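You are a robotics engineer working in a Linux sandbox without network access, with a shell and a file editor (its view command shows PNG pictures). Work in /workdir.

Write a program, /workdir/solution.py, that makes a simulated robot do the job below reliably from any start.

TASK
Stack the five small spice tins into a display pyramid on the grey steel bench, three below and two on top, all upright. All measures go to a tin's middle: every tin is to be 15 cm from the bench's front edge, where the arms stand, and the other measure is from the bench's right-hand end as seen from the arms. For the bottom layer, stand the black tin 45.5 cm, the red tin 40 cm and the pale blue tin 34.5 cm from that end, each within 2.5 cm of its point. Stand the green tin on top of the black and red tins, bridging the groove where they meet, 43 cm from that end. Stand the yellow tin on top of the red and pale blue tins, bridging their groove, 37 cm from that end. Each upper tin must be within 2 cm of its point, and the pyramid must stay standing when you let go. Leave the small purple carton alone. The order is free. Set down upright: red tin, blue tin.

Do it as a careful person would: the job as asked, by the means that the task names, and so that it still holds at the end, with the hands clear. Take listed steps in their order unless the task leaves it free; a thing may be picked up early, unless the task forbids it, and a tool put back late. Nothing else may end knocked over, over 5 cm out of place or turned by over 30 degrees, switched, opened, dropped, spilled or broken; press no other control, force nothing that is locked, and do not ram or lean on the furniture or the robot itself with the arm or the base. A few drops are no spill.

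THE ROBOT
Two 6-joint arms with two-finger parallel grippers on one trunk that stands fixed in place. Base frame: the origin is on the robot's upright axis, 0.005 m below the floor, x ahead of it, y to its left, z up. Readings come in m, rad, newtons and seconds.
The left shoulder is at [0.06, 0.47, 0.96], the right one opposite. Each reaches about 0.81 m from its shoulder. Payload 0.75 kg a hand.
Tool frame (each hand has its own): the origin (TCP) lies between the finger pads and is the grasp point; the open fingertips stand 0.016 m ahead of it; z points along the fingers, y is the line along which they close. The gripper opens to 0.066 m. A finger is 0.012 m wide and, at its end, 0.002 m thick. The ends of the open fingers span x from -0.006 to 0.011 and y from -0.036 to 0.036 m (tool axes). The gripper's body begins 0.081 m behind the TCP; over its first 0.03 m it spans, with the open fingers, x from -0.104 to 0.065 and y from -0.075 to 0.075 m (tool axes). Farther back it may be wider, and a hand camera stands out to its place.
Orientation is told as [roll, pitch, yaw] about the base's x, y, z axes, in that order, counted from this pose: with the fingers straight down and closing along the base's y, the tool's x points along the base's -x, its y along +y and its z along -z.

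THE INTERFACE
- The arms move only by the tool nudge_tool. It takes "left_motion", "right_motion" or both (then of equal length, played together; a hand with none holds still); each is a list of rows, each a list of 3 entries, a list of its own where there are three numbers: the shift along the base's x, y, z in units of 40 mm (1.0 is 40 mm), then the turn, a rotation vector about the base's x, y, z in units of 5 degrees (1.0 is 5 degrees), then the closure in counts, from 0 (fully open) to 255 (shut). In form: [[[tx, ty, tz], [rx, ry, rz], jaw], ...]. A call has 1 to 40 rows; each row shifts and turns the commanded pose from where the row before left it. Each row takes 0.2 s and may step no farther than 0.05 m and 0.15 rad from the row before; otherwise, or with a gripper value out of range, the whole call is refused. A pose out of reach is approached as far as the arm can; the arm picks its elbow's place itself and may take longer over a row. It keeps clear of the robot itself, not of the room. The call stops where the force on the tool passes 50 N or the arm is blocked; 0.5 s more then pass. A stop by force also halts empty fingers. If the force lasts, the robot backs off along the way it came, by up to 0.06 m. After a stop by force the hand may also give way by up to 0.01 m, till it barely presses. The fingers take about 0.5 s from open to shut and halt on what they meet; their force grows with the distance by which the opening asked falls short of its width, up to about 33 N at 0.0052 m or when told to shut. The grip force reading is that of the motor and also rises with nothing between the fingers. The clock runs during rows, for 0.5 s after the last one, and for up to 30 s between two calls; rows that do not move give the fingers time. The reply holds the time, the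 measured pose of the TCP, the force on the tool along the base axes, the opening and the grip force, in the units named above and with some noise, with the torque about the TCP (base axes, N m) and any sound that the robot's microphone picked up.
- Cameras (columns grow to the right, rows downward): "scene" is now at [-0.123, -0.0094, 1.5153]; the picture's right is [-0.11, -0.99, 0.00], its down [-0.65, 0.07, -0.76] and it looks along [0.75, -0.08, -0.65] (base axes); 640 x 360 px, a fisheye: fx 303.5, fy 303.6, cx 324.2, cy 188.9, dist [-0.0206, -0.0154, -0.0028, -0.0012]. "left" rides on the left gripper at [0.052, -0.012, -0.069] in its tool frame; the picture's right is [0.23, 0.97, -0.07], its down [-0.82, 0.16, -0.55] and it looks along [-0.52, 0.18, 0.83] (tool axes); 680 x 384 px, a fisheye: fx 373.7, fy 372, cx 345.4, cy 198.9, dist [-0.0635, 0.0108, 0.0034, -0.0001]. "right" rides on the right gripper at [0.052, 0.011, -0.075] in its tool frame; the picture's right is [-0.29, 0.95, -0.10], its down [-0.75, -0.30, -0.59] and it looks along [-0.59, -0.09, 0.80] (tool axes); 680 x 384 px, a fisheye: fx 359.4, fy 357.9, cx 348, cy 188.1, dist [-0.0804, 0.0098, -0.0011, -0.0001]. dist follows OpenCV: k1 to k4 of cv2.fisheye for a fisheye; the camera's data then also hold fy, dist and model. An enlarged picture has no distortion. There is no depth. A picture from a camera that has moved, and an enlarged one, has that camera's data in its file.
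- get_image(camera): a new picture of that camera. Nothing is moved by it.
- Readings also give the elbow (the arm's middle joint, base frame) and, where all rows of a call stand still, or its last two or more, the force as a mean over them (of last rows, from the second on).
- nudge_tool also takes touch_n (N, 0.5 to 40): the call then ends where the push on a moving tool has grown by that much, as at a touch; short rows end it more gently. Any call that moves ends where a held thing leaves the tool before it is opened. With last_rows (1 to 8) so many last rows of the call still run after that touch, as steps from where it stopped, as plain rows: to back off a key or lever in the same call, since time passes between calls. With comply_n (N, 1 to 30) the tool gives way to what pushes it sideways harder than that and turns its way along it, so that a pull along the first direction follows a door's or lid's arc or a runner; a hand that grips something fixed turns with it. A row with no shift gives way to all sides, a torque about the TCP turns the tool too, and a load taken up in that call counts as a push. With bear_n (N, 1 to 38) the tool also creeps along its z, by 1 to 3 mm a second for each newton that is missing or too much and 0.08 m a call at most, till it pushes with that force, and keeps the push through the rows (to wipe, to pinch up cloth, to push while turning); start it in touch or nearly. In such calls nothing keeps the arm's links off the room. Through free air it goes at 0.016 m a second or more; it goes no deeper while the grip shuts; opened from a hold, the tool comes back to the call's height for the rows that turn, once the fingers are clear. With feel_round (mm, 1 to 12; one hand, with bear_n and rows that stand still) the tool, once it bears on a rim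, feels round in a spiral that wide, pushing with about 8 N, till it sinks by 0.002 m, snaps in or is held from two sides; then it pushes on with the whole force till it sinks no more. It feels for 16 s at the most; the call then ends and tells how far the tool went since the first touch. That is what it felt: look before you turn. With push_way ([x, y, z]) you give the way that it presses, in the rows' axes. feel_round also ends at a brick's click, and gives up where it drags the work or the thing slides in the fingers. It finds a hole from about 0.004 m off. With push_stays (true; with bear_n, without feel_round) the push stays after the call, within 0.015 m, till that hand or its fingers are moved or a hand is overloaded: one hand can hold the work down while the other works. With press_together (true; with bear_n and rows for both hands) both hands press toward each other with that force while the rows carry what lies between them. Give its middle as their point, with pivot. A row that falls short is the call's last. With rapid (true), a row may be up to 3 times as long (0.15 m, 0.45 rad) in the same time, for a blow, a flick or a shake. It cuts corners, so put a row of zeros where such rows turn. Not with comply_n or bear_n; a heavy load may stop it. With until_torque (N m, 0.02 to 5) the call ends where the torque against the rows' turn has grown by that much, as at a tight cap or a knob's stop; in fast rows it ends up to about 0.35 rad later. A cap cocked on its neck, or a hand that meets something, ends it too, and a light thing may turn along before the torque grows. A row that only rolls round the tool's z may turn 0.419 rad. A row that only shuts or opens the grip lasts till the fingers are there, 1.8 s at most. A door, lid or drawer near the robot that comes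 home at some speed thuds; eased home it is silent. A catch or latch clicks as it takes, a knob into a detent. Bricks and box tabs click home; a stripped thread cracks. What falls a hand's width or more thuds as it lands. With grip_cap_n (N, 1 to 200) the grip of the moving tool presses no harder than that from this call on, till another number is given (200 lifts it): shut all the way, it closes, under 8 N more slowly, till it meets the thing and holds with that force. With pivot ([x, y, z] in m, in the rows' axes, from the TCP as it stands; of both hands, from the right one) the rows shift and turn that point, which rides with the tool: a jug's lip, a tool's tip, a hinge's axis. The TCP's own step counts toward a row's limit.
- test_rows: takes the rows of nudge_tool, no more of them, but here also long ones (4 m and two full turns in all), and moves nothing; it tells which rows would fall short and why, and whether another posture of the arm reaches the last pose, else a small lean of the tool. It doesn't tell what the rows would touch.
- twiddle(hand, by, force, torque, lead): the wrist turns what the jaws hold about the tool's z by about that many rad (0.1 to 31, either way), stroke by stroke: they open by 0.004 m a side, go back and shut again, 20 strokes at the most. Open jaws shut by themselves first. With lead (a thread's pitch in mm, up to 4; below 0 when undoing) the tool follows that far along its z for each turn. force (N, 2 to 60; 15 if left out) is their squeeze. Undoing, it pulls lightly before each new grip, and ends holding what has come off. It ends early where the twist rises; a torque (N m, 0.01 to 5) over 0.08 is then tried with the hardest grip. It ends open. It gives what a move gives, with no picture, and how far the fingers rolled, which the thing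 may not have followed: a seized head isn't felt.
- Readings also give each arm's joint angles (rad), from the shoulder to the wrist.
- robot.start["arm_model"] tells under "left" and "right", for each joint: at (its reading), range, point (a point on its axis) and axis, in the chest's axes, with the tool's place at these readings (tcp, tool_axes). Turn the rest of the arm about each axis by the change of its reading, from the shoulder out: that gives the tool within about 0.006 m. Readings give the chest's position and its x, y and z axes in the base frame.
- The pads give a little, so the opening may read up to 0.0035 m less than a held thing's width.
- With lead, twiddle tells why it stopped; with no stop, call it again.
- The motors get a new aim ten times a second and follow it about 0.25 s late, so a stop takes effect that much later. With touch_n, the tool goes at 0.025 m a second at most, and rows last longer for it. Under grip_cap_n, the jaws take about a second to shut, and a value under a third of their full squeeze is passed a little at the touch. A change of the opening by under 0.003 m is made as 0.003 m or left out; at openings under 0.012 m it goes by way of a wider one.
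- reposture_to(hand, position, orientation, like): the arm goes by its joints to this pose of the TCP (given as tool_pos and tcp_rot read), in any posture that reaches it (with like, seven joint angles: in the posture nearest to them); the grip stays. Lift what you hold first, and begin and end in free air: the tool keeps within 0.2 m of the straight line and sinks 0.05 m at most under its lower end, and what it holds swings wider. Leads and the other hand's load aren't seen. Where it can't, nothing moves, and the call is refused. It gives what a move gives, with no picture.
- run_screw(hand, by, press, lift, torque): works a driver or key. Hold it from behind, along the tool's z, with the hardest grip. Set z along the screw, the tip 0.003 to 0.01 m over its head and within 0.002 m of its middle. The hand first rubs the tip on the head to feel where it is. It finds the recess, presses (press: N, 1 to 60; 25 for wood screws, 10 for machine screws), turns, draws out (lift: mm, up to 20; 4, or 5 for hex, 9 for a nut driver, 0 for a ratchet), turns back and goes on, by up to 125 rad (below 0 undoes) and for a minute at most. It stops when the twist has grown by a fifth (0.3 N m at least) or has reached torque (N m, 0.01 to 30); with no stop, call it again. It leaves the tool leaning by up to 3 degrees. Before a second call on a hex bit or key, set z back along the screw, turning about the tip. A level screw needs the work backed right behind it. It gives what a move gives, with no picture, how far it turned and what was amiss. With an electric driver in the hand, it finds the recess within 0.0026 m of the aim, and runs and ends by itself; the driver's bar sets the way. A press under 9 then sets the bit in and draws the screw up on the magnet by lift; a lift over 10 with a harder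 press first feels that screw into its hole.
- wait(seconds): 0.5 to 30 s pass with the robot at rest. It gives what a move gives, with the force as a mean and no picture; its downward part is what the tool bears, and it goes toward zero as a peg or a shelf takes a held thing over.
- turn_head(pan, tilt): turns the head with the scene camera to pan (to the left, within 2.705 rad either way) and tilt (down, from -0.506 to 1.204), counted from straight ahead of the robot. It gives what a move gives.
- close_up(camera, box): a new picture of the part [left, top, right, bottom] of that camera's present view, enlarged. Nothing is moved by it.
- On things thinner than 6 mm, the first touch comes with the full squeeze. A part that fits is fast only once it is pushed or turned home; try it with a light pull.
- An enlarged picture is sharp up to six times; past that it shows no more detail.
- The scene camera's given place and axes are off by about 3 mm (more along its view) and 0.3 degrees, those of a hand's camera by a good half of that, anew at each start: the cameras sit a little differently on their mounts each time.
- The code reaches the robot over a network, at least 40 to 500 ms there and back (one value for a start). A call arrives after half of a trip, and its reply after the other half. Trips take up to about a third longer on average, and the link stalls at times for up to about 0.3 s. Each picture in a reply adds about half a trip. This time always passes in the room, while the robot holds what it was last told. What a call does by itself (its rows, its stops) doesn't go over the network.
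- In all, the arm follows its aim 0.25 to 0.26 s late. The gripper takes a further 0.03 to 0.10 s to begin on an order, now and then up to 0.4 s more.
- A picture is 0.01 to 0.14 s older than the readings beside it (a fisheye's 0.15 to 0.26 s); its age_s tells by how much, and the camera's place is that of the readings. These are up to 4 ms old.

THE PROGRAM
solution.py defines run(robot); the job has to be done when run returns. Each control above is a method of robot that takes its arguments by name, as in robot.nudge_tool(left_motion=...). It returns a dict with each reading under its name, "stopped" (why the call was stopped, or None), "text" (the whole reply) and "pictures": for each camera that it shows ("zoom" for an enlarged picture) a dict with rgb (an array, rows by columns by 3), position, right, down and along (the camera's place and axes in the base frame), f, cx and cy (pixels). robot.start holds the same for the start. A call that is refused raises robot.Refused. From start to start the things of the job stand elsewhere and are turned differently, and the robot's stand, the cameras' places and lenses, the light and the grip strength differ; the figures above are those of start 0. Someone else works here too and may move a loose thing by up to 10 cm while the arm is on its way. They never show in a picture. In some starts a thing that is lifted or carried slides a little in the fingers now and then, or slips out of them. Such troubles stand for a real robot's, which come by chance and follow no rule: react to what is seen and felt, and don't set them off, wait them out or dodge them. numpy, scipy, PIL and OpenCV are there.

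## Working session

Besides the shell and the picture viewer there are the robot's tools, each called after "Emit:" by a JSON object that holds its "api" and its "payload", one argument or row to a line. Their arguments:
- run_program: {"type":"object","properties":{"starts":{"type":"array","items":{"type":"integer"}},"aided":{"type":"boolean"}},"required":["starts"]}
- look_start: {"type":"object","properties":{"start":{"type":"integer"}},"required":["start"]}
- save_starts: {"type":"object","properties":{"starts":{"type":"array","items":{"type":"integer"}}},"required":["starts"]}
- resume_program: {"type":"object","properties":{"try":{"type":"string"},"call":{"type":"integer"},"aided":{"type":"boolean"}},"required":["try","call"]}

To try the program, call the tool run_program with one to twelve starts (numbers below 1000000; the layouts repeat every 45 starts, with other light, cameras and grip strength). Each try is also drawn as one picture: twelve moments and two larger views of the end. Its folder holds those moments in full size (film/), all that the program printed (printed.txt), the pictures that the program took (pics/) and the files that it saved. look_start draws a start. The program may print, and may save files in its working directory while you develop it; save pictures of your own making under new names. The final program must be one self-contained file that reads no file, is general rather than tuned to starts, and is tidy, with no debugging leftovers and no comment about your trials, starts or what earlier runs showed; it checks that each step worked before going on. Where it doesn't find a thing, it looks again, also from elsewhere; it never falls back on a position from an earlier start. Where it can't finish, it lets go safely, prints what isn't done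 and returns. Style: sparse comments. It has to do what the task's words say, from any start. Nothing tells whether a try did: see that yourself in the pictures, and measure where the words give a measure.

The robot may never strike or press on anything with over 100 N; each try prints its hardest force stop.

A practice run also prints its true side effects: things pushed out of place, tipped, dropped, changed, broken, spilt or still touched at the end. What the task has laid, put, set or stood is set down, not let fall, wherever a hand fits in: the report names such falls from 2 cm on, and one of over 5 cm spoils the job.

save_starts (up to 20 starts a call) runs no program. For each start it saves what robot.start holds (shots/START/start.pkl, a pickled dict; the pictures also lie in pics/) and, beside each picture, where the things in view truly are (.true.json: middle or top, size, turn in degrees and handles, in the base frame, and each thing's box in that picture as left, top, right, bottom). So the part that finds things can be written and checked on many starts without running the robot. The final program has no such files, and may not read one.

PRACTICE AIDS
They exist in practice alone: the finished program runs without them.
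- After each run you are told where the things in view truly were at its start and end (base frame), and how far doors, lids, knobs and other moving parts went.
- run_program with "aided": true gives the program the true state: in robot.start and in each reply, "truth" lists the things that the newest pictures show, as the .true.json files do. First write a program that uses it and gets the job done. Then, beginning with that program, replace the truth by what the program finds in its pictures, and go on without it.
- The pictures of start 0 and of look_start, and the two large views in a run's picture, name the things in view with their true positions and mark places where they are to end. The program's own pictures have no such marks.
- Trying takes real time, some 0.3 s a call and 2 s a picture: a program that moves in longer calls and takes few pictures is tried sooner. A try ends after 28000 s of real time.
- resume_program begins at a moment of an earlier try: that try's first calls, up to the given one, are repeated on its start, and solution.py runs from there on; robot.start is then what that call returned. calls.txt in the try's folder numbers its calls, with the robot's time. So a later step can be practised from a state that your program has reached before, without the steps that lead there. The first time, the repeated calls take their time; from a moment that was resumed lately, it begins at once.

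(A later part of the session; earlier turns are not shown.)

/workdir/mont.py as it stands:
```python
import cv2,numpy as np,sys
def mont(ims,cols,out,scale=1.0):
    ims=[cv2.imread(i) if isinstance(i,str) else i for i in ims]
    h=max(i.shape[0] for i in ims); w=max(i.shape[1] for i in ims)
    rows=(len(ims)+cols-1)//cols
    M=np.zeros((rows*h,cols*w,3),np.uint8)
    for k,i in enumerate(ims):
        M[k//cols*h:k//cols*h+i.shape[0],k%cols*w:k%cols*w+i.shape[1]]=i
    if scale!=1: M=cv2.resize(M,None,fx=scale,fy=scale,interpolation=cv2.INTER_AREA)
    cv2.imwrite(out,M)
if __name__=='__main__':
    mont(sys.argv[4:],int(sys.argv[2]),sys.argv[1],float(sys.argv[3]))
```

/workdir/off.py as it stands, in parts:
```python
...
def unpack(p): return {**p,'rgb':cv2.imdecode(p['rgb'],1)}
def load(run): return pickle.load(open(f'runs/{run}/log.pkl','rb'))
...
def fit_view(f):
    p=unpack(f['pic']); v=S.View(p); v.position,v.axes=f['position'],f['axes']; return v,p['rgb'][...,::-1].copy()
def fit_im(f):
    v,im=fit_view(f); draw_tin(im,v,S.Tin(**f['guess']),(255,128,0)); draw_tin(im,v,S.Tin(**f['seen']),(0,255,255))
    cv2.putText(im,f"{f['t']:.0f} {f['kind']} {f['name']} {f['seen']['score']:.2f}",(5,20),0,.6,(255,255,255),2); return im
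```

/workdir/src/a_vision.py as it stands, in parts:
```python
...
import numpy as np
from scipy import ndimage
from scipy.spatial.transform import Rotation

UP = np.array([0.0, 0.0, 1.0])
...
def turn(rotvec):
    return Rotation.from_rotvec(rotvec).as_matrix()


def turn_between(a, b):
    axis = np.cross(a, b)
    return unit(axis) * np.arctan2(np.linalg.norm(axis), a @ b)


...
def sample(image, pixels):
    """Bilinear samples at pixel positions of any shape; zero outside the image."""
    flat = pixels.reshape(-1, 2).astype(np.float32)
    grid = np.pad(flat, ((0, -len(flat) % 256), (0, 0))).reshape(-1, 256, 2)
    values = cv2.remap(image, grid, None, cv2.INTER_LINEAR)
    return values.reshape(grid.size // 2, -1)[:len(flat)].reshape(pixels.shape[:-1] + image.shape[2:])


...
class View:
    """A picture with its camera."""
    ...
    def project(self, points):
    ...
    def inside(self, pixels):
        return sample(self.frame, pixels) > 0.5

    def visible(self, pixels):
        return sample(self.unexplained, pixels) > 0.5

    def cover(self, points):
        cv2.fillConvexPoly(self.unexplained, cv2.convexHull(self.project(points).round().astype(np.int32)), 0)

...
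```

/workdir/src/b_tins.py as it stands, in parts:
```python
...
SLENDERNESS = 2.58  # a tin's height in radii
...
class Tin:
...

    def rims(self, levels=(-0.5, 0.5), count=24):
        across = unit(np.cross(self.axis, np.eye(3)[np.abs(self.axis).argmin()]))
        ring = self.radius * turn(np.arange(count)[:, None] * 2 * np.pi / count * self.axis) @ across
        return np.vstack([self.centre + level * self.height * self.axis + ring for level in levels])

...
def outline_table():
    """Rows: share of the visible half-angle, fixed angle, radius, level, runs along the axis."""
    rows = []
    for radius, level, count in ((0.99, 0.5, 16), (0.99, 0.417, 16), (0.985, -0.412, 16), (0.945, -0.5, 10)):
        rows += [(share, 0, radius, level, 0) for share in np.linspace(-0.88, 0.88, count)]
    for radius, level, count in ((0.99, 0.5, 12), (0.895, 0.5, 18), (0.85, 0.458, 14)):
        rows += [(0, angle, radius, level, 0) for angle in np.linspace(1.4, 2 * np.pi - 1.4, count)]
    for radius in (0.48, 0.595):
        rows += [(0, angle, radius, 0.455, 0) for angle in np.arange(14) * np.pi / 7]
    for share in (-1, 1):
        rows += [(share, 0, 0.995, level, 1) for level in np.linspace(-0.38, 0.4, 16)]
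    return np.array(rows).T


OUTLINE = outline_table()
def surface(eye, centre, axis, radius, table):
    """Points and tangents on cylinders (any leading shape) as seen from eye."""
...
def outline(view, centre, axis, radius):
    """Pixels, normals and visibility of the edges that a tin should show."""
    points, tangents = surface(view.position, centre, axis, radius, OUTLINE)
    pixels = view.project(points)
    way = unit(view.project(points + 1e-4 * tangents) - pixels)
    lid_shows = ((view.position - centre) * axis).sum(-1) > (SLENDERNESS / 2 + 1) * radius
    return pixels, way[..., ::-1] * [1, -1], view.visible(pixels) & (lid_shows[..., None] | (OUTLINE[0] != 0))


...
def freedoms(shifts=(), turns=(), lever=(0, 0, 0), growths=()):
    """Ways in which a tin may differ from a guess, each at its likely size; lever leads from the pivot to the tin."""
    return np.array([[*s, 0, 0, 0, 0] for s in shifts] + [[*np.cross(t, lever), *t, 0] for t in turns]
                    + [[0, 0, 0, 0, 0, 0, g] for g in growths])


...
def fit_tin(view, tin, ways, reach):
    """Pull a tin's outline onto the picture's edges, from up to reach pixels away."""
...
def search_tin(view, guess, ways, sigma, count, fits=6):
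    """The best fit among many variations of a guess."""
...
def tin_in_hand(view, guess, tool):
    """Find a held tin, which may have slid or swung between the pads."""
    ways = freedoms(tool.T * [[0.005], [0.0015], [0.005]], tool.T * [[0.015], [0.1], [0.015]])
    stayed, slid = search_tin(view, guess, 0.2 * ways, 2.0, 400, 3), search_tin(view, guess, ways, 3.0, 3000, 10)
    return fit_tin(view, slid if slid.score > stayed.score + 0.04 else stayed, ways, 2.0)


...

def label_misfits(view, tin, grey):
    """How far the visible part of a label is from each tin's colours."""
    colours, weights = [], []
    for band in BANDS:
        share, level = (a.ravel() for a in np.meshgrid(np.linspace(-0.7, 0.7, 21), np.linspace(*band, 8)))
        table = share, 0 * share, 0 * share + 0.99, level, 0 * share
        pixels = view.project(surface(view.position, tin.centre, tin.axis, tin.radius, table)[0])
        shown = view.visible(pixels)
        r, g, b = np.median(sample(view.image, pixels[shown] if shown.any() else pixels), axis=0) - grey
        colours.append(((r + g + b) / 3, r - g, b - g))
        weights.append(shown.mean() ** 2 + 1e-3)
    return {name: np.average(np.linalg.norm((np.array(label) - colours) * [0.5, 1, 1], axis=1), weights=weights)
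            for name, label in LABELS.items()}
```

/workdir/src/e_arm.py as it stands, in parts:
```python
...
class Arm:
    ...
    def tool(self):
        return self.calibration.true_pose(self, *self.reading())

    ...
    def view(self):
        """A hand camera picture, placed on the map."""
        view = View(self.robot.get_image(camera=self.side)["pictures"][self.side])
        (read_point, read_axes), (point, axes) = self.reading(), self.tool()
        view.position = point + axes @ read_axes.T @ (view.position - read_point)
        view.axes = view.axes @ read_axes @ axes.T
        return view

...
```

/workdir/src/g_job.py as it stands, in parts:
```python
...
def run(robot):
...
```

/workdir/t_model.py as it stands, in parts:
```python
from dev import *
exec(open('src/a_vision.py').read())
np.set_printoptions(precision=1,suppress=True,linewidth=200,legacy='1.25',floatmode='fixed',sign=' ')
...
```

```bash
cd /workdir && cat src/g_job.py src/z_dev.py; cat off.py build.py seg.sh
```

```text
# ---------------------------------------------------------------- the job

HEAD_POSES = ((-0.1, 0.72), (-0.3, 0.66), (0.15, 0.8))
USUAL_BENCH_HEIGHT, USUAL_RADIUS = 0.9, 0.023  # first guesses; both are measured before anything is touched


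class Job:
    def __init__(self, robot):
        self.robot = robot
        self.calibration = Calibration(np.array(robot.start["pictures"]["scene"]["position"]))
        self.arms = [Arm(robot, side, self.calibration) for side in ("left", "right")]
        self.wide = self.bench = self.scene = self.last_put = None
        self.radius = USUAL_RADIUS
        self.expected = {}
        self.puts = dict.fromkeys(PYRAMID, 0)

    # Looking

    def face(self, pan, tilt):
        self.robot.turn_head(pan=pan, tilt=tilt)
        self.robot.wait(seconds=0.5)
        self.wide = View(self.robot.get_image(camera="scene")["pictures"]["scene"])
        self.calibration.eye = self.wide.position

    def close_up(self, points):
        height, width = self.wide.frame.shape
        pixels = np.clip(self.wide.project(np.array(points)), 0, [width, height])
        box = np.r_[pixels.min(0), pixels.max(0)].round().astype(int).tolist()
        return View(self.robot.close_up(camera="scene", box=box)["pictures"]["zoom"])

    def locate_bench(self):
        for head in HEAD_POSES:
            self.face(*head)
            views = [self.close_up([(x, y, USUAL_BENCH_HEIGHT) for x in (0.33, 0.78) for y in span])
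                     for span in ((-0.75, -0.3), (-0.42, 0.1), (0.02, 0.56))]
            self.bench = find_bench(views, USUAL_BENCH_HEIGHT)
            if self.bench:
                return
        raise Trouble("the bench's edges are not to be seen")

    def survey(self, size_doubt=0.0):
        for head in (None, *HEAD_POSES[1:], HEAD_POSES[0]):
            if head:
                self.face(*head)
            views = [self.close_up([self.bench.point(middle + side, depth) + rise * UP for side in (-0.17, 0.17)
                                    for depth, rise in ((0.0, 0.0), (0.28, 0.08))])
                     for middle in (0.15, 0.42, 0.69, 0.96)]
            self.scene = Scene(views, self.bench, self.radius, list(self.expected.values()), size_doubt)
            self.expected.update(self.scene.tins)
            check_scene(self)  #DEV
            if len(self.scene.tins) == len(PYRAMID):
                break
        if self.last_put:
            (name, target, *sighting), self.last_put = self.last_put, None
            tin = self.scene.tins.get(name)
            if tin and tin.upright and np.linalg.norm(tin.centre - target.centre) < 0.02:
                self.calibration.observe(*sighting, tin)

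    def inspect(self, arm, name, pose):
        """Where a hand camera sees a tin; this also teaches the calibration."""
        mapped = self.scene.tins[name]
        arm.move(*route(self.scene, arm, pose, self.scene.obstacles()), rest=3)
        view = arm.view()
        seen = max((tin_ahead(view, mapped, doubt) for doubt in (0.015, 0.05)), key=lambda tin: tin.score)
        check_fit("ahead", name, view, seen, mapped)  #DEV
        if seen.score < 0.36 or np.linalg.norm(seen.centre - mapped.centre) > 0.035:
            raise Trouble(f"the {name} tin is not where it was")
        seen = arm.in_tool(seen)
        self.calibration.observe(arm, arm.reading(), seen, mapped)
        point, axes = arm.tool()
        return seen.moved(axes, point)

    def measure(self):
        """Find the bench, the tins' size and, with the hand cameras, the bench's true height."""
        for arm in self.arms:
            self.park(arm)
        self.locate_bench()
        self.survey(size_doubt=0.0008)
        if not self.scene.tins:
            raise Trouble("no tin is to be seen")
        self.radius = float(np.median([tin.radius for tin in self.scene.tins.values()]))
        sightings = 0
        for arm in self.arms:
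            self.calibration.trust_fingertips(arm, arm.working_pose())
        for arm in self.arms:
            for _ in range(3):
                tins = self.scene.tins
                name = min(tins, key=lambda n: np.linalg.norm(tins[n].centre - arm.shoulder))
                tins[name].radius = self.radius
                try:
                    for offset in (-0.5, 0.5):
                        yaw = arm.bearing(tins[name].centre) + offset
                        self.inspect(arm, name, viewpoint(arm, tins[name], yaw, 0.4, 0.1))
                        sightings += 1
                    self.park(arm)
                    break
                except Trouble as trouble:
                    print(f"{trouble}; looking again")
                    self.park(arm)
                    self.survey()
        if not sightings:
            raise Trouble("the bench's height could not be measured")
        scale, eye = self.calibration.take_scale(), self.wide.position
        self.bench = replace(self.bench, corner=eye + scale * (self.bench.corner - eye))
        self.radius *= scale
        self.expected = {}

    # Handling

    def park(self, arm):
        """Swing an empty hand out of the scene camera's way."""
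        yaw = 0.9 * np.sign(arm.shoulder[1])
        pose = np.array([*(arm.shoulder + 0.29 * heading(yaw) + 0.16 * UP), yaw / 2, 0.3])
        ahead = np.array([*(arm.shoulder + (0.28, 0, 0.16)), 0, 0.3])
        if np.linalg.norm(arm.pose[:3] - pose[:3]) > 0.02:
            inward = arm.bearing(arm.pose[:3]) * yaw < 0
            corners = [ahead] if inward else [pose]
            if self.scene:
                corners = route(self.scene, arm, corners[0], self.scene.obstacles())
            arm.move(*corners, pose, rest=0)

    def feel_held(self, arm):
        """Update where the held tin sits in the fingers; tells how far it had moved."""
        point, axes = arm.tool()
        guess = arm.held.moved(axes, point)
        view = arm.view()
        seen = tin_in_hand(view, guess, axes)
        check_fit("held", None, view, seen, guess)  #DEV
        if seen.score < 0.25:
            return 0.0
        arm.held = arm.in_tool(seen)
        return np.linalg.norm(seen.centre - guess.centre) + seen.height / 2 * np.linalg.norm(seen.axis - guess.axis)

    def pick(self, transfer):
        arm, name = transfer.arm, transfer.name
        mapped = self.scene.tins[name]
        seen = self.inspect(arm, name, viewpoint(arm, mapped, *transfer.pick[3:]))
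        pose = shifted(transfer.pick, seen.centre - mapped.centre)
        above = arm.reachable(shifted(pose, FINGER_LIFT * UP))
        arm.move(shifted(above, 0.02 * UP), above, pace=0.025)
        arm.settle(0.003, 0.008)
        arm.move(pose, pace=0.012)
        arm.settle(0.0025, 0.004)
        arm.grip(SHUT)
        if abs(arm.gap() + 0.0015 - 2 * self.radius) > 0.005:
            raise Trouble(f"the fingers have not closed on the {name} tin")
        arm.held = arm.in_tool(seen)
        arm.held.centre[1] = 0
        arm.move(above, pace=0.015)
        arm.settle(0.008, 0.008)
        self.feel_held(arm)

    def putting_pose(self, transfer):
        """The planned pose, corrected for how the tin sits in the fingers."""
        held, pose = transfer.arm.held, transfer.put.copy()
        wanted = transfer.target.axis @ tool_axes(pose)
        pose[4] += turn_between(wanted * [1, 0, 1], held.axis * [1, 0, 1])[1]
        pose[:3] = transfer.target.centre - tool_axes(pose) @ held.centre
        return pose

    def carry(self, transfer):
        """Bring the held tin to just above its target, coming in from the side that is free."""
        arm, target = transfer.arm, transfer.target
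        obstacles = self.scene.obstacles(transfer.name)
        beside = [unit(target.centre - thing.centre) for thing in obstacles
                  if thing.distance(target.centre) < target.radius + 0.025
                  and thing.centre[2] > target.centre[2] - target.radius]
        arrival = 0.075 * UP if len(beside) > 1 else 0.03 * UP + 0.018 * sum(beside, np.zeros(3))
        goal = arm.reachable(shifted(self.putting_pose(transfer), arrival))
        arm.move(*route(self.scene, arm, goal, obstacles), pace=0.03)
        arm.settle(0.003, 0.008)
        self.feel_held(arm)
        arm.move(shifted(self.putting_pose(transfer), (arrival[2] - 0.008) * UP), pace=0.01)
        for _ in range(3):
            arm.move(shifted(self.putting_pose(transfer), 0.01 * UP), pace=0.007)
            arm.settle()
            if self.feel_held(arm) < 0.0025:
                break

    def touch_down(self, arm, pose):
        """Lower until the tool no longer follows because the tin is borne."""
        heights = []
        for depth in np.arange(-0.003, 0.03, 0.003):
            arm.move(shifted(pose, -depth * UP), pace=0.004)
            heights.append(arm.tool()[0][2] - pose[2])
            steps = 3 if heights[-1] < 0.004 else 5
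            if len(heights) >= steps and heights[-steps] - heights[-1] < 0.0015:
                return
        raise Trouble("nothing bears the tin")

    def put(self, transfer):
        arm, name = transfer.arm, transfer.name
        self.carry(transfer)
        self.touch_down(arm, self.putting_pose(transfer))
        self.last_put = name, transfer.target, arm, arm.reading(), arm.held
        self.expected[name] = self.scene.tins[name] = transfer.target
        self.let_go(arm)

    def let_go(self, arm):
        arm.held = None
        arm.grip(OPEN)
        clear = arm.pose.copy()
        clear[2] = arm.tool()[0][2] + FINGER_LIFT + 0.02
        arm.move(arm.reachable(clear), pace=0.015)
        arm.settle(0.01, 0.01)

    def recover(self, transfer):
        """Set down what the hand still holds, on the nearest free spot, and get the hand clear."""
        arm, name = transfer.arm, transfer.name
        try:
            if arm.held:
                planner = Planner(self.scene, [arm], 0.003)
                k = np.abs(GRIP_ANGLES - np.arctan2(-arm.held.axis[0], -arm.held.axis[2])).argmin()
                options = []
                for spot, cost in planner.free_spots(name):
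                    costs, poses = planner.grips(arm, spot, (name,))
                    cost += costs[k] + 20 * np.linalg.norm(spot.centre - arm.pose[:3])
                    options.append(replace(transfer, target=spot, put=poses[k], cost=cost))
                arm.move(shifted(arm.pose, 0.02 * UP), pace=0.01)
                self.put(cheapest(options) or replace(transfer, target=self.scene.tins[name], put=transfer.pick))
            else:
                self.let_go(arm)
        except Trouble as trouble:
            print(trouble)

    def perform(self, transfer):
        arm = transfer.arm
        try:
            self.pick(transfer)
            self.put(transfer)
        except Trouble as trouble:
            print(f"{trouble}; looking again")
            for _ in range(3):
                self.recover(transfer)
                if arm.jaw == OPEN:
                    break
        self.park(arm)

    # Deciding

    def target(self, name):
        """Where a tin belongs: on its point, kept off its neighbours, or over the groove beneath it."""
        from_end, beneath = PYRAMID[name]
        tins = self.scene.tins
        target = self.scene.standing_at(from_end, FROM_FRONT, len(beneath) // 2)
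        if beneath:
            groove = np.mean([tins[other].centre for other in beneath], axis=0) + target.height * UP
            target.centre = groove + np.clip(target.centre - groove, -0.0015, 0.0015)
        for other, tin in tins.items():
            offset = target.centre - tin.centre
            if other != name and abs(offset[2]) < 0.01 and self.miss(other) < 0.02:
                target.centre += unit(offset) * max(2 * self.radius + 0.006 - np.linalg.norm(offset), 0)
        return target

    def miss(self, name):
        """How far a tin is from the point that the task names."""
        from_end, beneath = PYRAMID[name]
        tin = self.scene.tins.get(name)
        if not tin or not tin.upright:
            return np.inf
        return np.linalg.norm(tin.centre - self.scene.standing_at(from_end, FROM_FRONT, len(beneath) // 2).centre)

    def placed(self, name):
        beneath = PYRAMID[name][1]
        if self.miss(name) > 0.016 or not all(self.placed(other) for other in beneath):
            return False
        loaded = any(name in below and self.miss(other) < 0.03 for other, (_, below) in PYRAMID.items())
        off = np.linalg.norm(self.scene.tins[name].centre - self.target(name).centre)
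        return loaded or off < (0.006 if self.puts[name] < 2 else 0.011)

    def next_transfer(self):
        loose = [name for name in PYRAMID if name in self.scene.tins and not self.placed(name)]
        ready = [name for name in loose if all(self.placed(other) for other in PYRAMID[name][1])]
        for name in ready:
            for margin in (0.008, 0.003):
                target = self.target(name)
                transfer = Planner(self.scene, self.arms, margin).next_transfer(name, target, loose)
                if transfer:
                    self.puts[name] += transfer.target is target
                    return transfer
        return None

    def build(self):
        self.measure()
        self.survey()
        for _ in range(26):
            transfer = self.next_transfer()
            if not transfer:
                return
            check_plan(self, transfer)  #DEV
            self.perform(transfer)
            self.survey()

    def report(self):
        undone = [name for name in PYRAMID if not (self.scene and self.placed(name))]
        if undone:
            print("Not done: these tins are not in their places:", ", ".join(undone))
        else:
            print("The pyramid stands. Off their points by:",
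                  ", ".join(f"{name} {1000 * self.miss(name):.0f} mm" for name in PYRAMID))


def run(robot):
    robot = Recorder(robot)  #DEV
    job = Job(robot)
    try:
        job.build()
    except (Trouble, robot.Refused) as trouble:
        print("Stopped:", trouble)
    finally:  #DEV
        robot.save()  #DEV
    job.report()


import pickle, time
NAMES = {'pepper tin': 'black', 'chilli powder tin': 'red', 'aniseed tin': 'blue', 'bay leaf tin': 'green', 'pine nut tin': 'yellow'}
np.set_printoptions(precision=1, suppress=True, linewidth=200, legacy='1.25')
DEV = dict(truth={}, t=0, notes=[], scenes=[], fits=[], pics=[], name=None)


def note(*a):
    DEV['notes'].append(f"{DEV['t']:.0f} " + ' '.join(map(str, a)))


class Recorder:
    def __init__(self, robot):
        self.robot, self.start, self.Refused = robot, robot.start, robot.Refused

    def __getattr__(self, k):
        def call(**kw):
            r = getattr(self.robot, k)(**kw)
            DEV['t'] = r.get('t', DEV['t'])
            for t in r.get('truth') or []:
                n = NAMES.get(t['name'], t['name'])
                old = DEV['truth'].get(n)
                if old and (n in PYRAMID or n == 'yeast carton') and n != DEV['name'] and np.linalg.norm(np.subtract(old['centre'], t['centre'])) > 0.0025:
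                    note('MOVED', n, old['centre'], t['centre'], t.get('tilt'))
                DEV['truth'][n] = t
            for p in r.get('pictures', {}).values():
                DEV['pics'] = DEV['pics'][-5:] + [p]
            return r
        return call

    def save(self):
        open('notes.txt', 'w').write('\n'.join(DEV['notes']) + '\n')
        pickle.dump((DEV['scenes'], DEV['fits']), open('log.pkl', 'wb'))


def packed(p):
    return {**p, 'rgb': cv2.imencode('.jpg', p['rgb'], [cv2.IMWRITE_JPEG_QUALITY, 97, cv2.IMWRITE_JPEG_SAMPLING_FACTOR, cv2.IMWRITE_JPEG_SAMPLING_FACTOR_444])[1]}


def trace(arm):
    t = DEV['truth'].get(DEV['name'])
    note('   ', arm.side[0], (arm.pose[:3] * 1000).round(), np.degrees(arm.pose[3:]).round(), 'miss', (arm.tool()[0] - arm.pose[:3]) * 1000, 'lag', ((arm.reading()[0] - arm.command[0]) * 1000).round(), 's', arm.sliding, f'sp{arm.spare_reach(arm.pose) * 1000:.0f}',
         'F', np.round(arm.readings[arm.side + '_wrist_force']), *((t['centre'], t['tilt']) if t else ()))


def check_scene(job):
    s, T = job.scene, DEV['truth']
    DEV['scenes'].append(dict(pics=[packed(p) for p in DEV['pics'][-len(s.views):]], bench=vars(s.bench), radius=s.radius, tins={n: dict(vars(t)) for n, t in s.tins.items()}, truth=dict(T), t=DEV['t']))
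    note('SCENE', f'z {s.bench.corner[2]:.4f} d {s.radius * 2000:.1f}', ' | '.join(f"{n} {t.score:.2f} {(s.bench.measures(t.centre) * 1000).round()}{'' if t.upright else ' LYING'}" + (f" e{(t.centre - T[n]['centre']) * 1000}" if n in T else '') for n, t in s.tins.items()),
         'carton', s.carton and ((s.carton.centre - T['yeast carton']['centre'])[:2] * 1000 if 'yeast carton' in T else 'seen'))


def check_fit(kind, name, view, seen, guess):
    name = name or DEV['name']
    t = DEV['truth'].get(name)
    DEV['fits'].append(dict(kind=kind, name=name, pic=packed(DEV['pics'][-1]), position=view.position, axes=view.axes, seen=dict(vars(seen)), guess=dict(vars(guess)), t=DEV['t']))
    note('FIT', kind, name, f'{seen.score:.2f}', 'moved', (seen.centre - guess.centre) * 1000, np.degrees(turn_between(guess.axis, seen.axis)), *(('vs truth', (seen.centre - t['centre']) * 1000) if t else ()))


def check_plan(job, t):
    DEV['name'] = t.name
    note('PLAN', t.name, t.arm.side, 'to', (job.bench.measures(t.target.centre) * 1000).round(), t.target.axis, 'pick', np.degrees(t.pick[3:]).round(), 'put', np.degrees(t.put[3:]).round(), f'cost {t.cost:.1f}', 'cpu', round(time.process_time()))
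import pickle,numpy as np,cv2,types
import solution as S
from mont import mont
def unpack(p): return {**p,'rgb':cv2.imdecode(p['rgb'],1)}
def load(run): return pickle.load(open(f'runs/{run}/log.pkl','rb'))
def scene_of(s,expected=None):
    return S.Scene([S.View(unpack(p)) for p in s['pics']],S.Bench(**s['bench']),s['radius'],[S.Tin(**t) for t in s['tins'].values()] if expected is None else expected)
def job_of(start):
    r=types.SimpleNamespace(start=pickle.load(open(f'shots/{start%45}/start.pkl','rb')))
    return S.Job(r)
def draw_tin(im,view,t,col):
    for l in (-.5,.5):
        cv2.polylines(im,[np.round(np.clip(view.project(t.rims((l,),48)),-3000,3000)*16).astype(np.int32)],True,col,1,cv2.LINE_AA,4)
def fit_view(f):
    p=unpack(f['pic']); v=S.View(p); v.position,v.axes=f['position'],f['axes']; return v,p['rgb'][...,::-1].copy()
def fit_im(f):
    v,im=fit_view(f); draw_tin(im,v,S.Tin(**f['guess']),(255,128,0)); draw_tin(im,v,S.Tin(**f['seen']),(0,255,255))
    cv2.putText(im,f"{f['t']:.0f} {f['kind']} {f['name']} {f['seen']['score']:.2f}",(5,20),0,.6,(255,255,255),2); return im
import sys,glob
dev='final' not in sys.argv
src=''.join(open(f).read() for f in sorted(glob.glob('src/[a-y]_*.py')))
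if dev: src+=open('src/z_dev.py').read()+''.join(open(a).read() for a in sys.argv[1:])
else: src=''.join(l for l in src.splitlines(True) if '#DEV' not in l)
open('solution.py','w').write(src); compile(src,'solution.py','exec'); print(src.count('\n'),'lines')
#!/bin/bash
awk -v a=$2 -v b=$3 '$1>=a && $1<=b' runs/$1/notes.txt | grep -v SCENE | sed 's/  */ /g; s/\. / /g; s/\.\]/]/g' | sed "s/ lag \[[^]]*\] s \[[^]]*\]//" | cut -c1-150 | head -${4:-40}
```

```bash
cd /workdir && ./seg.sh 013_start12 60 110 40; echo; ./seg.sh 013_start14 165 200 30; ls runs | tail -15; cat mont.py; cat stats.py | head -40
```

```text
65 r [ 437 14 1010] [75 29] miss [-1 -1.9 -9.4] sp32 F [-17 -18 -7] [0.46, 0.089, 0.927] 0
65 FIT ahead black 0.64 moved [ 0.1 4.5 -1.6] [ 0.6 0.2 -0 ] vs truth [-1.5 4.7 1.5]
65 surprise 3.7 [-0.1 -3 1.1 -0.2 0.7 0 ]
69 r [459 91 984] [75 40] miss [ 0.5 0.7 -3.5] sp10 F [23 25 4] [0.46, 0.089, 0.927] 0
71 r [459 91 939] [75 40] miss [-0.4 -0.6 -5.8] sp21 F [-18 -21 -3] [0.46, 0.089, 0.927] 0
72 r [459 91 939] [75 40] miss [-0.4 -0.3 -1.6] sp21 F [-12 -13 -5] [0.46, 0.089, 0.927] 0
77 r [459 91 984] [75 40] miss [-0 0.4 -6.8] sp10 F [-21 -25 -6] [0.462, 0.091, 0.936] 2
77 FIT held black 0.43 moved [ 0.5 -0.4 1.9] [ 0.1 0.1 -0 ] vs truth [-2.8 0.1 35.4]
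83 r [ 515 -209 966] [20 39] miss [2.3 2.5 9.9] sp174 F [2 1 9] [0.52, -0.208, 0.927] 0
84 r [ 515 -209 966] [20 39] miss [ 2.1 1.7 10.1] sp174 F [ 9 7 12] [0.52, -0.208, 0.927] 0
86 r [ 515 -209 966] [20 39] miss [1.2 1.2 9.6] sp174 F [ 8 7 16] [0.52, -0.208, 0.927] 0
88 r [ 515 -209 966] [20 39] miss [1.1 0.8 8.9] sp174 F [ 8 7 21] [0.52, -0.208, 0.927] 0
88 FIT held black 0.39 moved [ 5.5 0.9 -0 ] [-3.9 4.8 -0 ] vs truth [ 2.1 1.2 42.1]
90 r [ 508 -210 958] [20 45] miss [ 3 0.1 16.2] sp200 F [10 8 18] [0.517, -0.21, 0.927] 0
91 r [ 508 -210 946] [20 45] miss [ 5 2 27.4] sp204 F [-5 1 29] [0.519, -0.208, 0.927] 0
94 r [ 508 -210 946] [20 45] miss [ 5.6 2.4 24.6] sp204 F [-8 -4 25] [0.52, -0.207, 0.927] 0
96 r [ 508 -210 966] [20 45] miss [-3.4 -1 0.5] sp198 F [-1 -3 7] [0.511, -0.211, 0.927] 0
98 r [ 442 -137 966] [31 45] miss [-0.2 -1.5 0.4] sp209 F [ 7 7 10] [0.448, -0.139, 0.927] 0
98 FIT held black 0.37 moved [-1.5 -0 -2.8] [-0.2 0.7 -0 ] vs truth [-1 2.2 31.1]
100 r [ 444 -137 961] [31 46] miss [1 0.8 5.4] sp212 F [-2 2 20] [0.45, -0.137, 0.927] 0
101 r [ 444 -137 949] [31 46] miss [ 2.8 1.9 16.9] sp216 F [-5 2 25] [0.452, -0.135, 0.927] 0
103 r [ 444 -137 949] [31 46] miss [ 3.9 3.8 16.5] sp216 F [-5 0 20] [0.453, -0.133, 0.927] 0
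105 r [ 444 -137 949] [31 46] miss [ 3.9 2.9 14.7] sp216 F [ 2 -10 26] [0.453, -0.133, 0.927] 0
107 t_elbow: [0.1339, -0.403, 1.249]
108 r [ 448 -134 983] [35 57] miss [ -4.1 -5.9 -21.2] sp-1000 F [-1 -3 15] [0.449, -0.14, 0.927] 0
110 r [ 444 -137 969] [31 46] miss [-0.7 0.3 -9.1] sp209 F [-16 -15 36] [0.448, -0.138, 0.927] 0

172 r [ 403 -273 1004] [30 20] miss [-4 -4.1 -2.5] sp202 F [-12 -6 -4] [0.456, -0.245, 0.923] 0
172 FIT ahead blue 0.51 moved [ 0.4 -0 -0.8] [-0 0.8 0 ] vs truth [-5.6 -1.5 -0.2]
172 surprise 1.0 [-0.3 0 0.5 -0.9 -0 0 ]
175 r [ 450 -246 977] [30 20] miss [-1.3 -0.5 2 ] sp170 F [4 0 6] [0.456, -0.245, 0.923] 0
178 r [ 450 -246 932] [30 20] miss [-1.4 -0.3 3 ] sp189 F [2 2 8] [0.456, -0.245, 0.923] 0
182 r [ 450 -246 977] [30 20] miss [-3.1 -2 -5.6] sp170 F [ 1 0 -11] [0.453, -0.245, 0.961] 1
182 FIT held blue 0.57 moved [-1 0.8 -0.2] [ 0.3 -0.1 -0 ] vs truth [-6.1 -2.1 -0.5]
185 MOVED red [0.525, -0.205, 0.923] [0.528, -0.202, 0.923] 0
185 t angles: [0.258, 0.073, 0.0, 1.812, 0.342, 0.92, -0.564]
189 r [ 459 -307 1038] [47 21] miss [ 0 -0.9 -13.2] sp149 F [ 0 -1 -9] [0.486, -0.26, 0.916] 90
191 r [ 459 -307 1038] [47 21] miss [-0.2 1 -0.5] sp149 F [-6 -3 -9] [0.486, -0.26, 0.916] 90
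195 r [ 240 -697 1120] [-26 17] miss [-1.8 8.1 8.8] sp177 F [ -3 10 -10] [0.486, -0.26, 0.916] 90
195 PLAN blue left to [600 80] [0 0 1] pick [-40 25] put [-50 25] cost 8.1 cpu 27
011_start14
011_start29
011_start30
011_start43
012_start29
013_start12
013_start13
013_start14
013_start15
013_start16
013_start17
013_start18
013_start19
013_start30
013_start43
import cv2,numpy as np,sys
def mont(ims,cols,out,scale=1.0):
    ims=[cv2.imread(i) if isinstance(i,str) else i for i in ims]
    h=max(i.shape[0] for i in ims); w=max(i.shape[1] for i in ims)
    rows=(len(ims)+cols-1)//cols
    M=np.zeros((rows*h,cols*w,3),np.uint8)
    for k,i in enumerate(ims):
        M[k//cols*h:k//cols*h+i.shape[0],k%cols*w:k%cols*w+i.shape[1]]=i
    if scale!=1: M=cv2.resize(M,None,fx=scale,fy=scale,interpolation=cv2.INTER_AREA)
    cv2.imwrite(out,M)
if __name__=='__main__':
    mont(sys.argv[4:],int(sys.argv[2]),sys.argv[1],float(sys.argv[3]))
import re,sys,numpy as np,glob
np.set_printoptions(precision=1,suppress=True,linewidth=200)
for run in sorted(glob.glob(f'runs/{sys.argv[1]}*')):
    L=open(run+'/notes.txt').read().splitlines()
    v=lambda k,l:np.array(re.search(k+r' \[([^]]*)\]',l).group(1).split(),float)
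    m=np.array([v('miss',l) for l in L if ' miss ' in l]); F=np.array([v('F',l) for l in L if ' miss ' in l])
    print(run,len(m),'miss p5',np.percentile(m,2,axis=0),'p95',np.percentile(m,98,axis=0),'zmin',m[:,2].min(),'Fmax',np.linalg.norm(F,axis=1).max().round())
    for l in L:
        w=l.split()
        if len(w)<2: continue
        if w[1]=='MOVED' or (w[1]=='surprise' and float(w[2])>8 and int(w[0])>60): print('  ',l[:110])
        if w[1]=='FIT':
            if float(w[4])<.45 or (w[2]=='held' and (np.linalg.norm(v('moved',l))>3.5 or np.abs(v(r'\]',l)).max()>3)): print('  ',l[:130])
        if w[1]=='SCENE' and l.count('|')!=4: print('  ',re.sub(r' e\[[^]]*\]','',l)[:200])
```

```bash
cd /workdir && grep -h "FIT held" runs/0{08,09,10,11,12,13}_*/notes.txt | awk '{gsub(/[\[\]]/," "); if (($7*$7+$8*$8+$9*$9)>25) print}' | sed 's/  */ /g' | cut -c1-120 | head -50; grep -l "left the fingers" runs/*/printed.txt
```

```text
294 FIT held blue 0.44 moved -0. -0.6 5.7 1.7 -0.3 -0. vs truth -9. 0.1 11.2 
305 FIT held blue 0.65 moved 0.2 0.3 -10. -0.7 0.9 0. vs truth -9.1 0. 0.9 
608 FIT held blue 0.49 moved -0.7 1.1 5.4 0.1 -0. -0. vs truth -5.2 -2.5 4.6 
277 FIT held blue 0.54 moved -0.3 0.2 5.1 1.2 -0.6 -0. vs truth -3.4 -3.2 5.7 
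88 FIT held black 0.39 moved 5.5 0.9 -0. -3.9 4.8 -0. vs truth 2.1 1.2 42.1 
122 FIT held black 0.60 moved -0.6 -0. -11.4 3.7 -1.1 0. vs truth 0.2 3.1 1.9 
851 FIT held red 0.67 moved 0.1 0.9 -15.7 -0.2 -0.9 0. vs truth -3.1 0.5 3.7 
926 FIT held red 0.40 moved 6.3 7. -4.9 -1.6 3.4 -0. vs truth -34.3 -30.5 17.1 
931 FIT held red 0.60 moved 0.4 -0. -12.9 0.7 -1.2 -0. vs truth -39.1 -37.1 3.3 
1007 FIT held red 0.68 moved 6. 6.9 2.9 16.1 -14.7 -0.3 vs truth -47.9 -29.7 30.8 
1078 FIT held black 0.65 moved 0.1 0.4 -6.2 0.4 -0.2 -0. vs truth 0.3 1.1 3. 
1290 FIT held green 0.57 moved -6.1 7.3 -0.2 -2.2 1.5 0.1 vs truth -2.6 1.1 2.8 
371 FIT held yellow 0.42 moved -0.2 1.4 -12.1 -5.4 3.8 0.1 vs truth -7.5 -6.2 15.3 
387 FIT held yellow 0.46 moved -0.1 0.1 -5.7 -8.5 3.9 -0.3 vs truth -10.3 -4.9 8.3 
393 FIT held yellow 0.65 moved 0.1 -1.7 -10.5 2.1 -0.8 0.1 vs truth -9.8 -5.3 -1.6 
102 FIT held black 0.72 moved 0.2 -0.3 -12.9 2.6 2.2 0. vs truth 3.9 3.2 2. 
149 FIT held black 0.38 moved 8.5 10.1 9.7 5.8 -1.4 -0. vs truth 16.1 13.9 42.2 
155 FIT held black 0.38 moved -0.3 -1.4 6.2 -5.7 13. 0.8 vs truth 19.6 8.8 46.4 
runs/013_start14/printed.txt
runs/013_start43/printed.txtgrep: runs/009_*/notes.txt: No such file or directory
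```

```bash
cd /workdir && export OMP_NUM_THREADS=1 && cat > t1.py <<'E'
from off import *
sc,fits=load('013_start14')
s=[s for s in sc if s['t']>186][0]
print(s['truth']['blue'])
ims=[unpack(p)['rgb'][...,::-1].copy() for p in s['pics']]
print([i.shape for i in ims])
mont(ims[:2],2,'v/a.png')
E
python3 t1.py
```

```text
{'name': 'aniseed tin', 'centre': [0.486, -0.26, 0.916], 'size': [0.045, 0.045, 0.059], 'yaw': 138.0, 'tilt': 90, 'foot_top_z': [0.889, 0.944]}
[(640, 640, 3), (640, 640, 3), (640, 640, 3), (640, 640, 3)]
```

View /workdir/v/a.png

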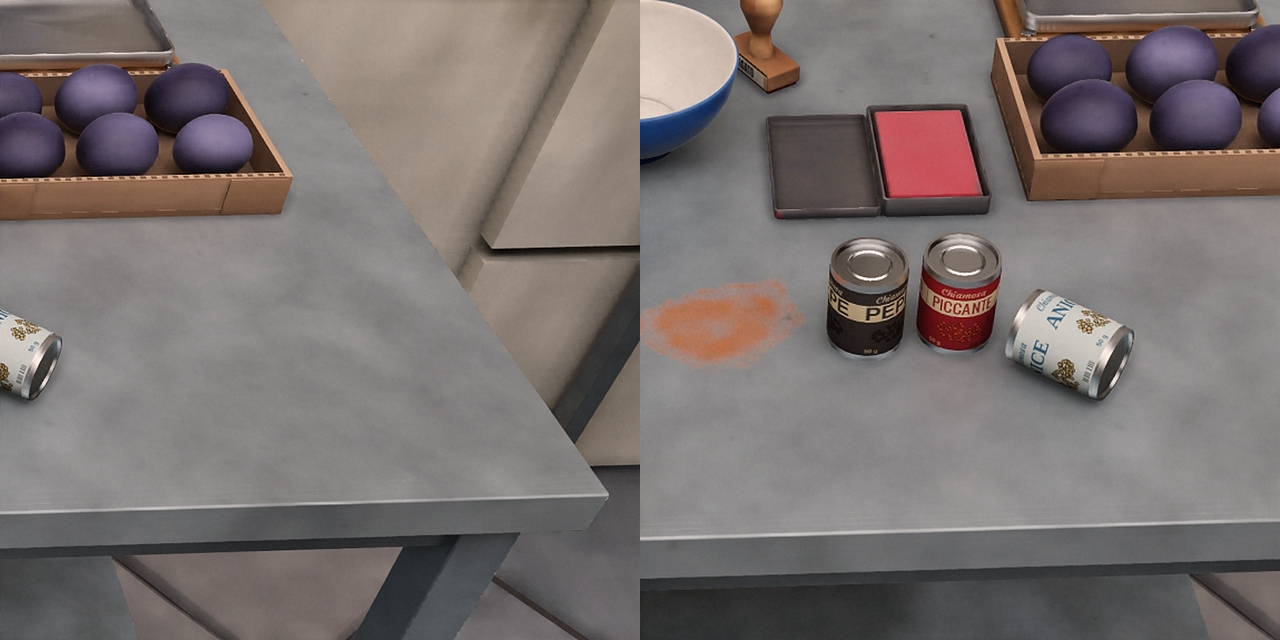

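```bash
cd /workdir && export OMP_NUM_THREADS=1 && cp -r src src_013 && python3 - <<'E'
import re
p='src/b_tins.py'; s=open(p).read()
s=s.replace('''    for radius, level, count in ((0.99, 0.5, 12), (0.895, 0.5, 18), (0.85, 0.458, 14)):
''','''    for radius, level, count in ((0.99, 0.5, 12), (0.895, 0.5, 18), (0.85, 0.458, 14), (0.96, -0.5, 14)):
''')
s=s.replace('''    for radius in (0.48, 0.595):
        rows += [(0, angle, radius, 0.455, 0) for angle in np.arange(14) * np.pi / 7]
''','''    for radius, level in ((0.48, 0.455), (0.595, 0.455), (0.86, -0.5)):
        rows += [(0, angle, radius, level, 0) for angle in np.arange(14) * np.pi / 7]
''')
s=s.replace('''    lid_shows = ((view.position - centre) * axis).sum(-1) > (SLENDERNESS / 2 + 1) * radius
    return pixels, way[..., ::-1] * [1, -1], view.visible(pixels) & (lid_shows[..., None] | (OUTLINE[0] != 0))
''','''    sight = (view.position - centre) / np.asarray(radius)[..., None]
    end_shows = (sight * axis).sum(-1, keepdims=True) * np.sign(OUTLINE[3]) > SLENDERNESS / 2 + 1
    side_shows = np.linalg.norm(np.cross(sight, axis), axis=-1, keepdims=True) > 1.1
    return pixels, way[..., ::-1] * [1, -1], view.visible(pixels) & np.where(OUTLINE[0], side_shows, end_shows)
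''')
s=s.replace('''    stayed, slid = search_tin(view, guess, 0.2 * ways, 2.0, 400, 3), search_tin(view, guess, ways, 3.0, 3000, 10)
    return fit_tin(view, slid if slid.score > stayed.score + 0.04 else stayed, ways, 2.0)
''','''    stayed = search_tin(view, guess, 0.2 * ways, 2.0, 400, 3)
    slid = max((search_tin(view, replace(guess, centre=guess.centre - drop * UP), ways, 3.0, 2000, 6)
                for drop in np.arange(0, 0.045, 0.01)), key=lambda tin: tin.score)
    return fit_tin(view, slid if slid.score > stayed.score + 0.04 else stayed, ways, 2.0)
''')
s=s.replace('''def label_misfits(view, tin, grey):''','''def label_pixels(view, tin, angles, levels):
    angle, level = (a.ravel() for a in np.meshgrid(angles, levels))
    table = 0 * angle, angle, 0 * angle + 0.99, level, 0 * angle
    points, _ = surface(view.position, tin.centre, tin.axis, tin.radius, table)
    return view.project(points).reshape(len(levels), len(angles), 2)


def label_print(view, tin):
    """The visible part of a label, unrolled and without its shading; zero where it is hidden."""
    pixels = label_pixels(view, tin, np.radians(np.arange(-70, 71, 2)), np.linspace(-0.37, 0.37, 55))
    bright, shown = sample(view.image, pixels).mean(-1), view.visible(pixels)
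    return shown * (bright - (bright * shown).sum(0) / np.maximum(shown.sum(0), 1))


def likeness(a, b):
    """Best correlation of two unrolled labels over the tin's unknown turn."""
    def overlap(u, v):
        return signal.correlate(np.pad(u, ((2, 2), (46, 46))), v, "valid", "fft")

    return (overlap(a, b) / np.sqrt(overlap(a * a, 1.0 * (b != 0)) * overlap(1.0 * (a != 0), b * b) + 1)).max()


def label_misfits(view, tin, grey):''')
s=s.replace('''        share, level = (a.ravel() for a in np.meshgrid(np.linspace(-0.7, 0.7, 21), np.linspace(*band, 8)))
        table = share, 0 * share, 0 * share + 0.99, level, 0 * share
        pixels = view.project(surface(view.position, tin.centre, tin.axis, tin.radius, table)[0])
''','''        pixels = label_pixels(view, tin, np.linspace(-1.08, 1.08, 21), np.linspace(*band, 8)).reshape(-1, 2)
''')
open(p,'w').write(s)
p='src/a_vision.py'; s=open(p).read()
s=s.replace("from scipy import ndimage\n","from scipy import ndimage, signal\n")
open(p,'w').write(s)
E
python3 build.py; nproc; cat > t_held.py <<'E'
from off import *
import glob,sys,time
from multiprocessing import Pool
def tool_of(f,run):
    st=pickle.load(open(f"shots/{int(run.split('start')[1])%45}/start.pkl",'rb'))
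    side=min(('left','right'),key=lambda s:abs(st['pictures'][s]['f']-f['pic']['f'])+abs(st['pictures'][s]['cy']-f['pic']['cy']))
    p=st['pictures'][side]; C=np.array([p[k] for k in('right','down','along')])
    R=S.Rotation.from_euler('xyz',st[side+'_tcp_rot']).as_matrix()@np.diag([-1.,1,-1])
    return f['axes'].T@(C@R)
def work(run):
    out=[]
    for f in load(run)[1]:
        if f['kind']!='held': continue
        v,_=fit_view(f); g=S.Tin(**f['guess']); t0=time.process_time(); t=S.tin_in_hand(v,g,tool_of(f,run))
        out.append((run,round(f['t']),f['name'],f['seen']['score'],t.score,(t.centre-g.centre)*1000,np.degrees(np.linalg.norm(S.turn_between(g.axis,t.axis))),time.process_time()-t0))
    return out
if __name__=='__main__':
    runs=[r[5:] for a in sys.argv[1:] for r in sorted(glob.glob(f'runs/{a}*'))]
    R=sum(Pool(8).map(work,runs),[])
    print(len(R),'score pct',np.percentile([r[4] for r in R],[0,2,10,50,90])*100,'cpu',np.mean([r[-1] for r in R]))
    for r in R:
        if np.linalg.norm(r[5])>3.5 or r[4]<.47: print(r[0],r[1],r[2],f'{r[3]:.2f} {r[4]:.2f}',r[5],round(r[6]))
E
timeout 560 python3 t_held.py 013 010_start6 | head -50
```

```text
1276 lines
1
240 score pct [46.9 52.4 57.3 67.6 75.3] cpu 1.5422634729041667
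013_start12 77 black 0.43 0.68 [ -0.1   0.4 -31.4] 2
013_start12 88 black 0.39 0.62 [  3.8   1.4 -39.3] 8
013_start12 98 black 0.37 0.54 [ -0.9   0.4 -30.5] 3
013_start12 115 black 0.44 0.62 [  0.3   0.1 -21.3] 7
013_start12 122 black 0.60 0.59 [ -0.6  -0.  -11.4] 4
013_start12 851 red 0.67 0.67 [  0.1   0.9 -15.7] 1
013_start12 926 red 0.40 0.61 [  6.7   7.2 -18.9] 2
013_start12 931 red 0.60 0.60 [  0.5  -0.  -12.9] 1
013_start12 1007 red 0.68 0.67 [6.  6.9 2.9] 22
013_start12 1017 red 0.67 0.67 [ 1.3  0.3 -3.9] 3
013_start12 1078 black 0.65 0.65 [ 0.1  0.4 -6.2] 0
013_start12 1234 blue 0.58 0.58 [ 2.9 -0.1 -2.9] 2
013_start12 1290 green 0.57 0.57 [-6.1  7.3 -0.2] 3
013_start15 124 black 0.65 0.47 [ 0.7  2.3 -2.4] 2
013_start15 371 yellow 0.42 0.70 [ -0.4   1.  -27.6] 1
013_start15 377 yellow 0.40 0.65 [  0.9   1.3 -15.5] 7
013_start15 387 yellow 0.46 0.69 [  0.3   0.  -16.4] 1
013_start15 393 yellow 0.65 0.66 [  0.1  -1.7 -10.5] 2
013_start18 236 green 0.47 0.47 [ 0.7 -1.  -1.5] 1
013_start43 102 black 0.72 0.72 [  0.2  -0.3 -12.9] 3
013_start43 149 black 0.38 0.66 [  1.2   1.5 -29.4] 1
013_start43 155 black 0.38 0.67 [-10.9  -3.8 -37.8] 3
010_start6 283 blue 0.53 0.53 [ 0.1 -0.2 -7.1] 0
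```

```bash
cd /workdir && export OMP_NUM_THREADS=1 && cat > t1.py <<'E'
from off import *
from t_held import tool_of
ims=[]
for run,t in (('013_start15',124),('013_start18',236)):
    f=[f for f in load(run)[1] if round(f['t'])==t][0]
    v,im=fit_view(f); g=S.Tin(**f['guess']); tool=tool_of(f,run)
    ways = S.freedoms(tool.T * [[0.005], [0.0015], [0.005]], tool.T * [[0.015], [0.1], [0.015]])
    print('logged',(f['seen']['centre']-g.centre)*1000,np.degrees(S.turn_between(g.axis,f['seen']['axis']))@tool)
    for w,sg,n,k in((.2,2.,400,3),(1,3.,2000,6),(1,3.,3000,10),(.5,2.,2000,6)):
        r=S.search_tin(v,g,w*ways,sg,n,k); print(w,n,round(r.score,2),(r.centre-g.centre)*1000)
    ims.append(fit_im(f))
mont(ims,2,'v/a.png')
E
python3 t1.py
```

```text
logged [-0.4  1.3 -0.7] [-0.3 -0.1  0.1]
0.2 400 0.65 [-0.3  1.3 -0.8]
1 2000 0.65 [-0.4  1.3 -0.7]
1 3000 0.65 [-0.4  1.3 -0.7]
0.5 2000 0.65 [-0.4  1.3 -0.8]
logged [ 0.7 -1.  -1.5] [-0.3  1.   0.4]
0.2 400 0.49 [ 0.7 -0.9 -1.4]
1 2000 0.51 [ 0.6 -1.3 -1.6]
1 3000 0.51 [ 0.7 -1.3 -1.6]
0.5 2000 0.49 [ 0.7 -1.1 -1.5]
```

View /workdir/v/a.png

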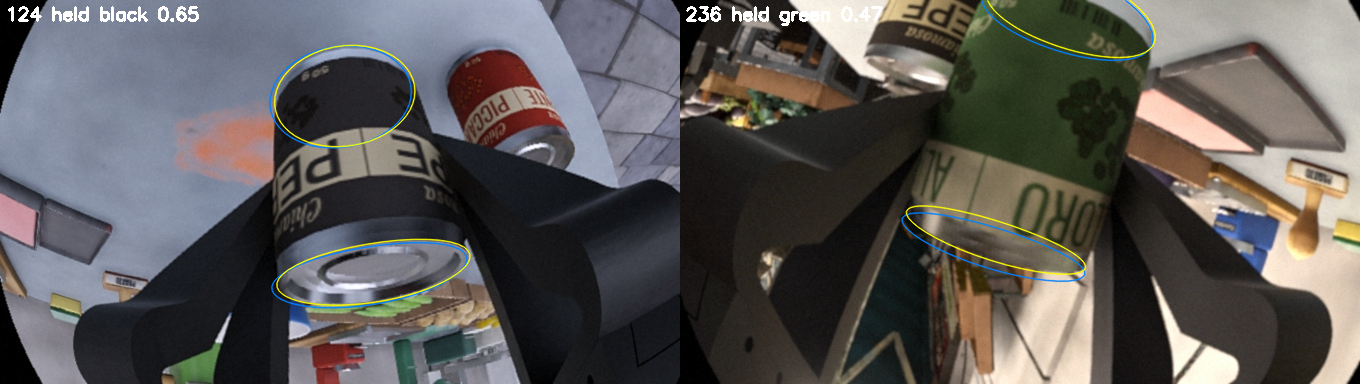

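```bash
cd /workdir && export OMP_NUM_THREADS=1 && python3 - <<'E'
p='src/b_tins.py'; s=open(p).read()
s=s.replace('''    return fit_tin(view, slid if slid.score > stayed.score + 0.04 else stayed, ways, 2.0)
''','''    moved = slid.score > stayed.score + 0.04 and slid.apart(stayed) > 0.004
    return fit_tin(view, slid if moved else stayed, ways, 2.0)
''')
s=s.replace('''    def rims(self,''','''    def apart(self, other):
        return np.linalg.norm(self.centre - other.centre) + self.height / 2 * np.linalg.norm(self.axis - other.axis)

    def rims(self,''')
open(p,'w').write(s)
E
python3 build.py; cat > t_label.py <<'E'
from off import *
import glob,sys
from dataclasses import replace
np.set_printoptions(precision=2)
same=[];flip=[];other=[];scores=[];low=[]
for run in [r[5:] for a in sys.argv[1:] for r in sorted(glob.glob(f'runs/{a}*'))]:
    sc=load(run)[0]; mem={}
    for s in sc[:12:2]+sc[-1:]:
        views=[S.View(unpack(p)) for p in s['pics']]
        tins={n:S.Tin(**t) for n,t in s['tins'].items()}
        for n,t in sorted(tins.items(),key=lambda a:np.linalg.norm(a[1].centre-views[0].position)):
            v=max(views,key=lambda v:v.inside(v.project(t.rims())).sum())
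            ok=n in s['truth'] and np.linalg.norm(t.centre-s['truth'][n]['centre'])<.035 and s['truth'][n]['tilt']<10
            pr=S.label_print(v,t)
            if n not in mem: mem[n]=pr
            else:
                a,b=S.likeness(mem[n],pr),S.likeness(mem[n],pr[::-1,::-1])
                if ok:
                    same.append(a);flip.append(b);scores.append(t.score); other.append(max(S.likeness(mem[m],pr) for m in mem if m!=n))
                    if a-b<.15 or t.score<.47: print(run,round(s['t']),n,f'{t.score:.2f} {a:.2f} {b:.2f}')
                else: print('FALSE',run,round(s['t']),n,f'{t.score:.2f} {a:.2f} {b:.2f}')
            for v in views: v.cover(t.rims())
q=[0,1,5,50,95,99,100]
for k,x in dict(same=same,flip=flip,other=other,scores=scores,diff=np.subtract(same,flip)).items(): print(k,np.percentile(x,q))
E
timeout 560 python3 t_label.py 013 010 | tail -50
```

```text
1280 lines
FALSE 013_start14 195 blue 0.33 0.25 0.18
013_start14 195 green 0.63 0.00 0.00
FALSE 013_start14 238 blue 0.35 0.25 0.19
013_start14 238 green 0.62 0.00 0.00
FALSE 013_start14 280 blue 0.33 0.25 0.17
013_start14 280 green 0.62 0.00 0.00
FALSE 013_start14 323 blue 0.34 0.25 0.18
013_start14 323 green 0.63 0.00 0.00
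FALSE 013_start14 688 blue 0.34 0.25 0.18
013_start14 688 green 0.63 0.00 0.00
same [0.   0.   0.84 0.97 0.99 1.   1.  ]
flip [-0.59 -0.58 -0.52  0.15  0.42  0.48  0.49]
other [0.   0.   0.32 0.48 0.9  0.93 0.94]
scores [0.51 0.51 0.54 0.63 0.71 0.73 0.75]
diff [0.   0.   0.5  0.8  1.5  1.55 1.57]
```

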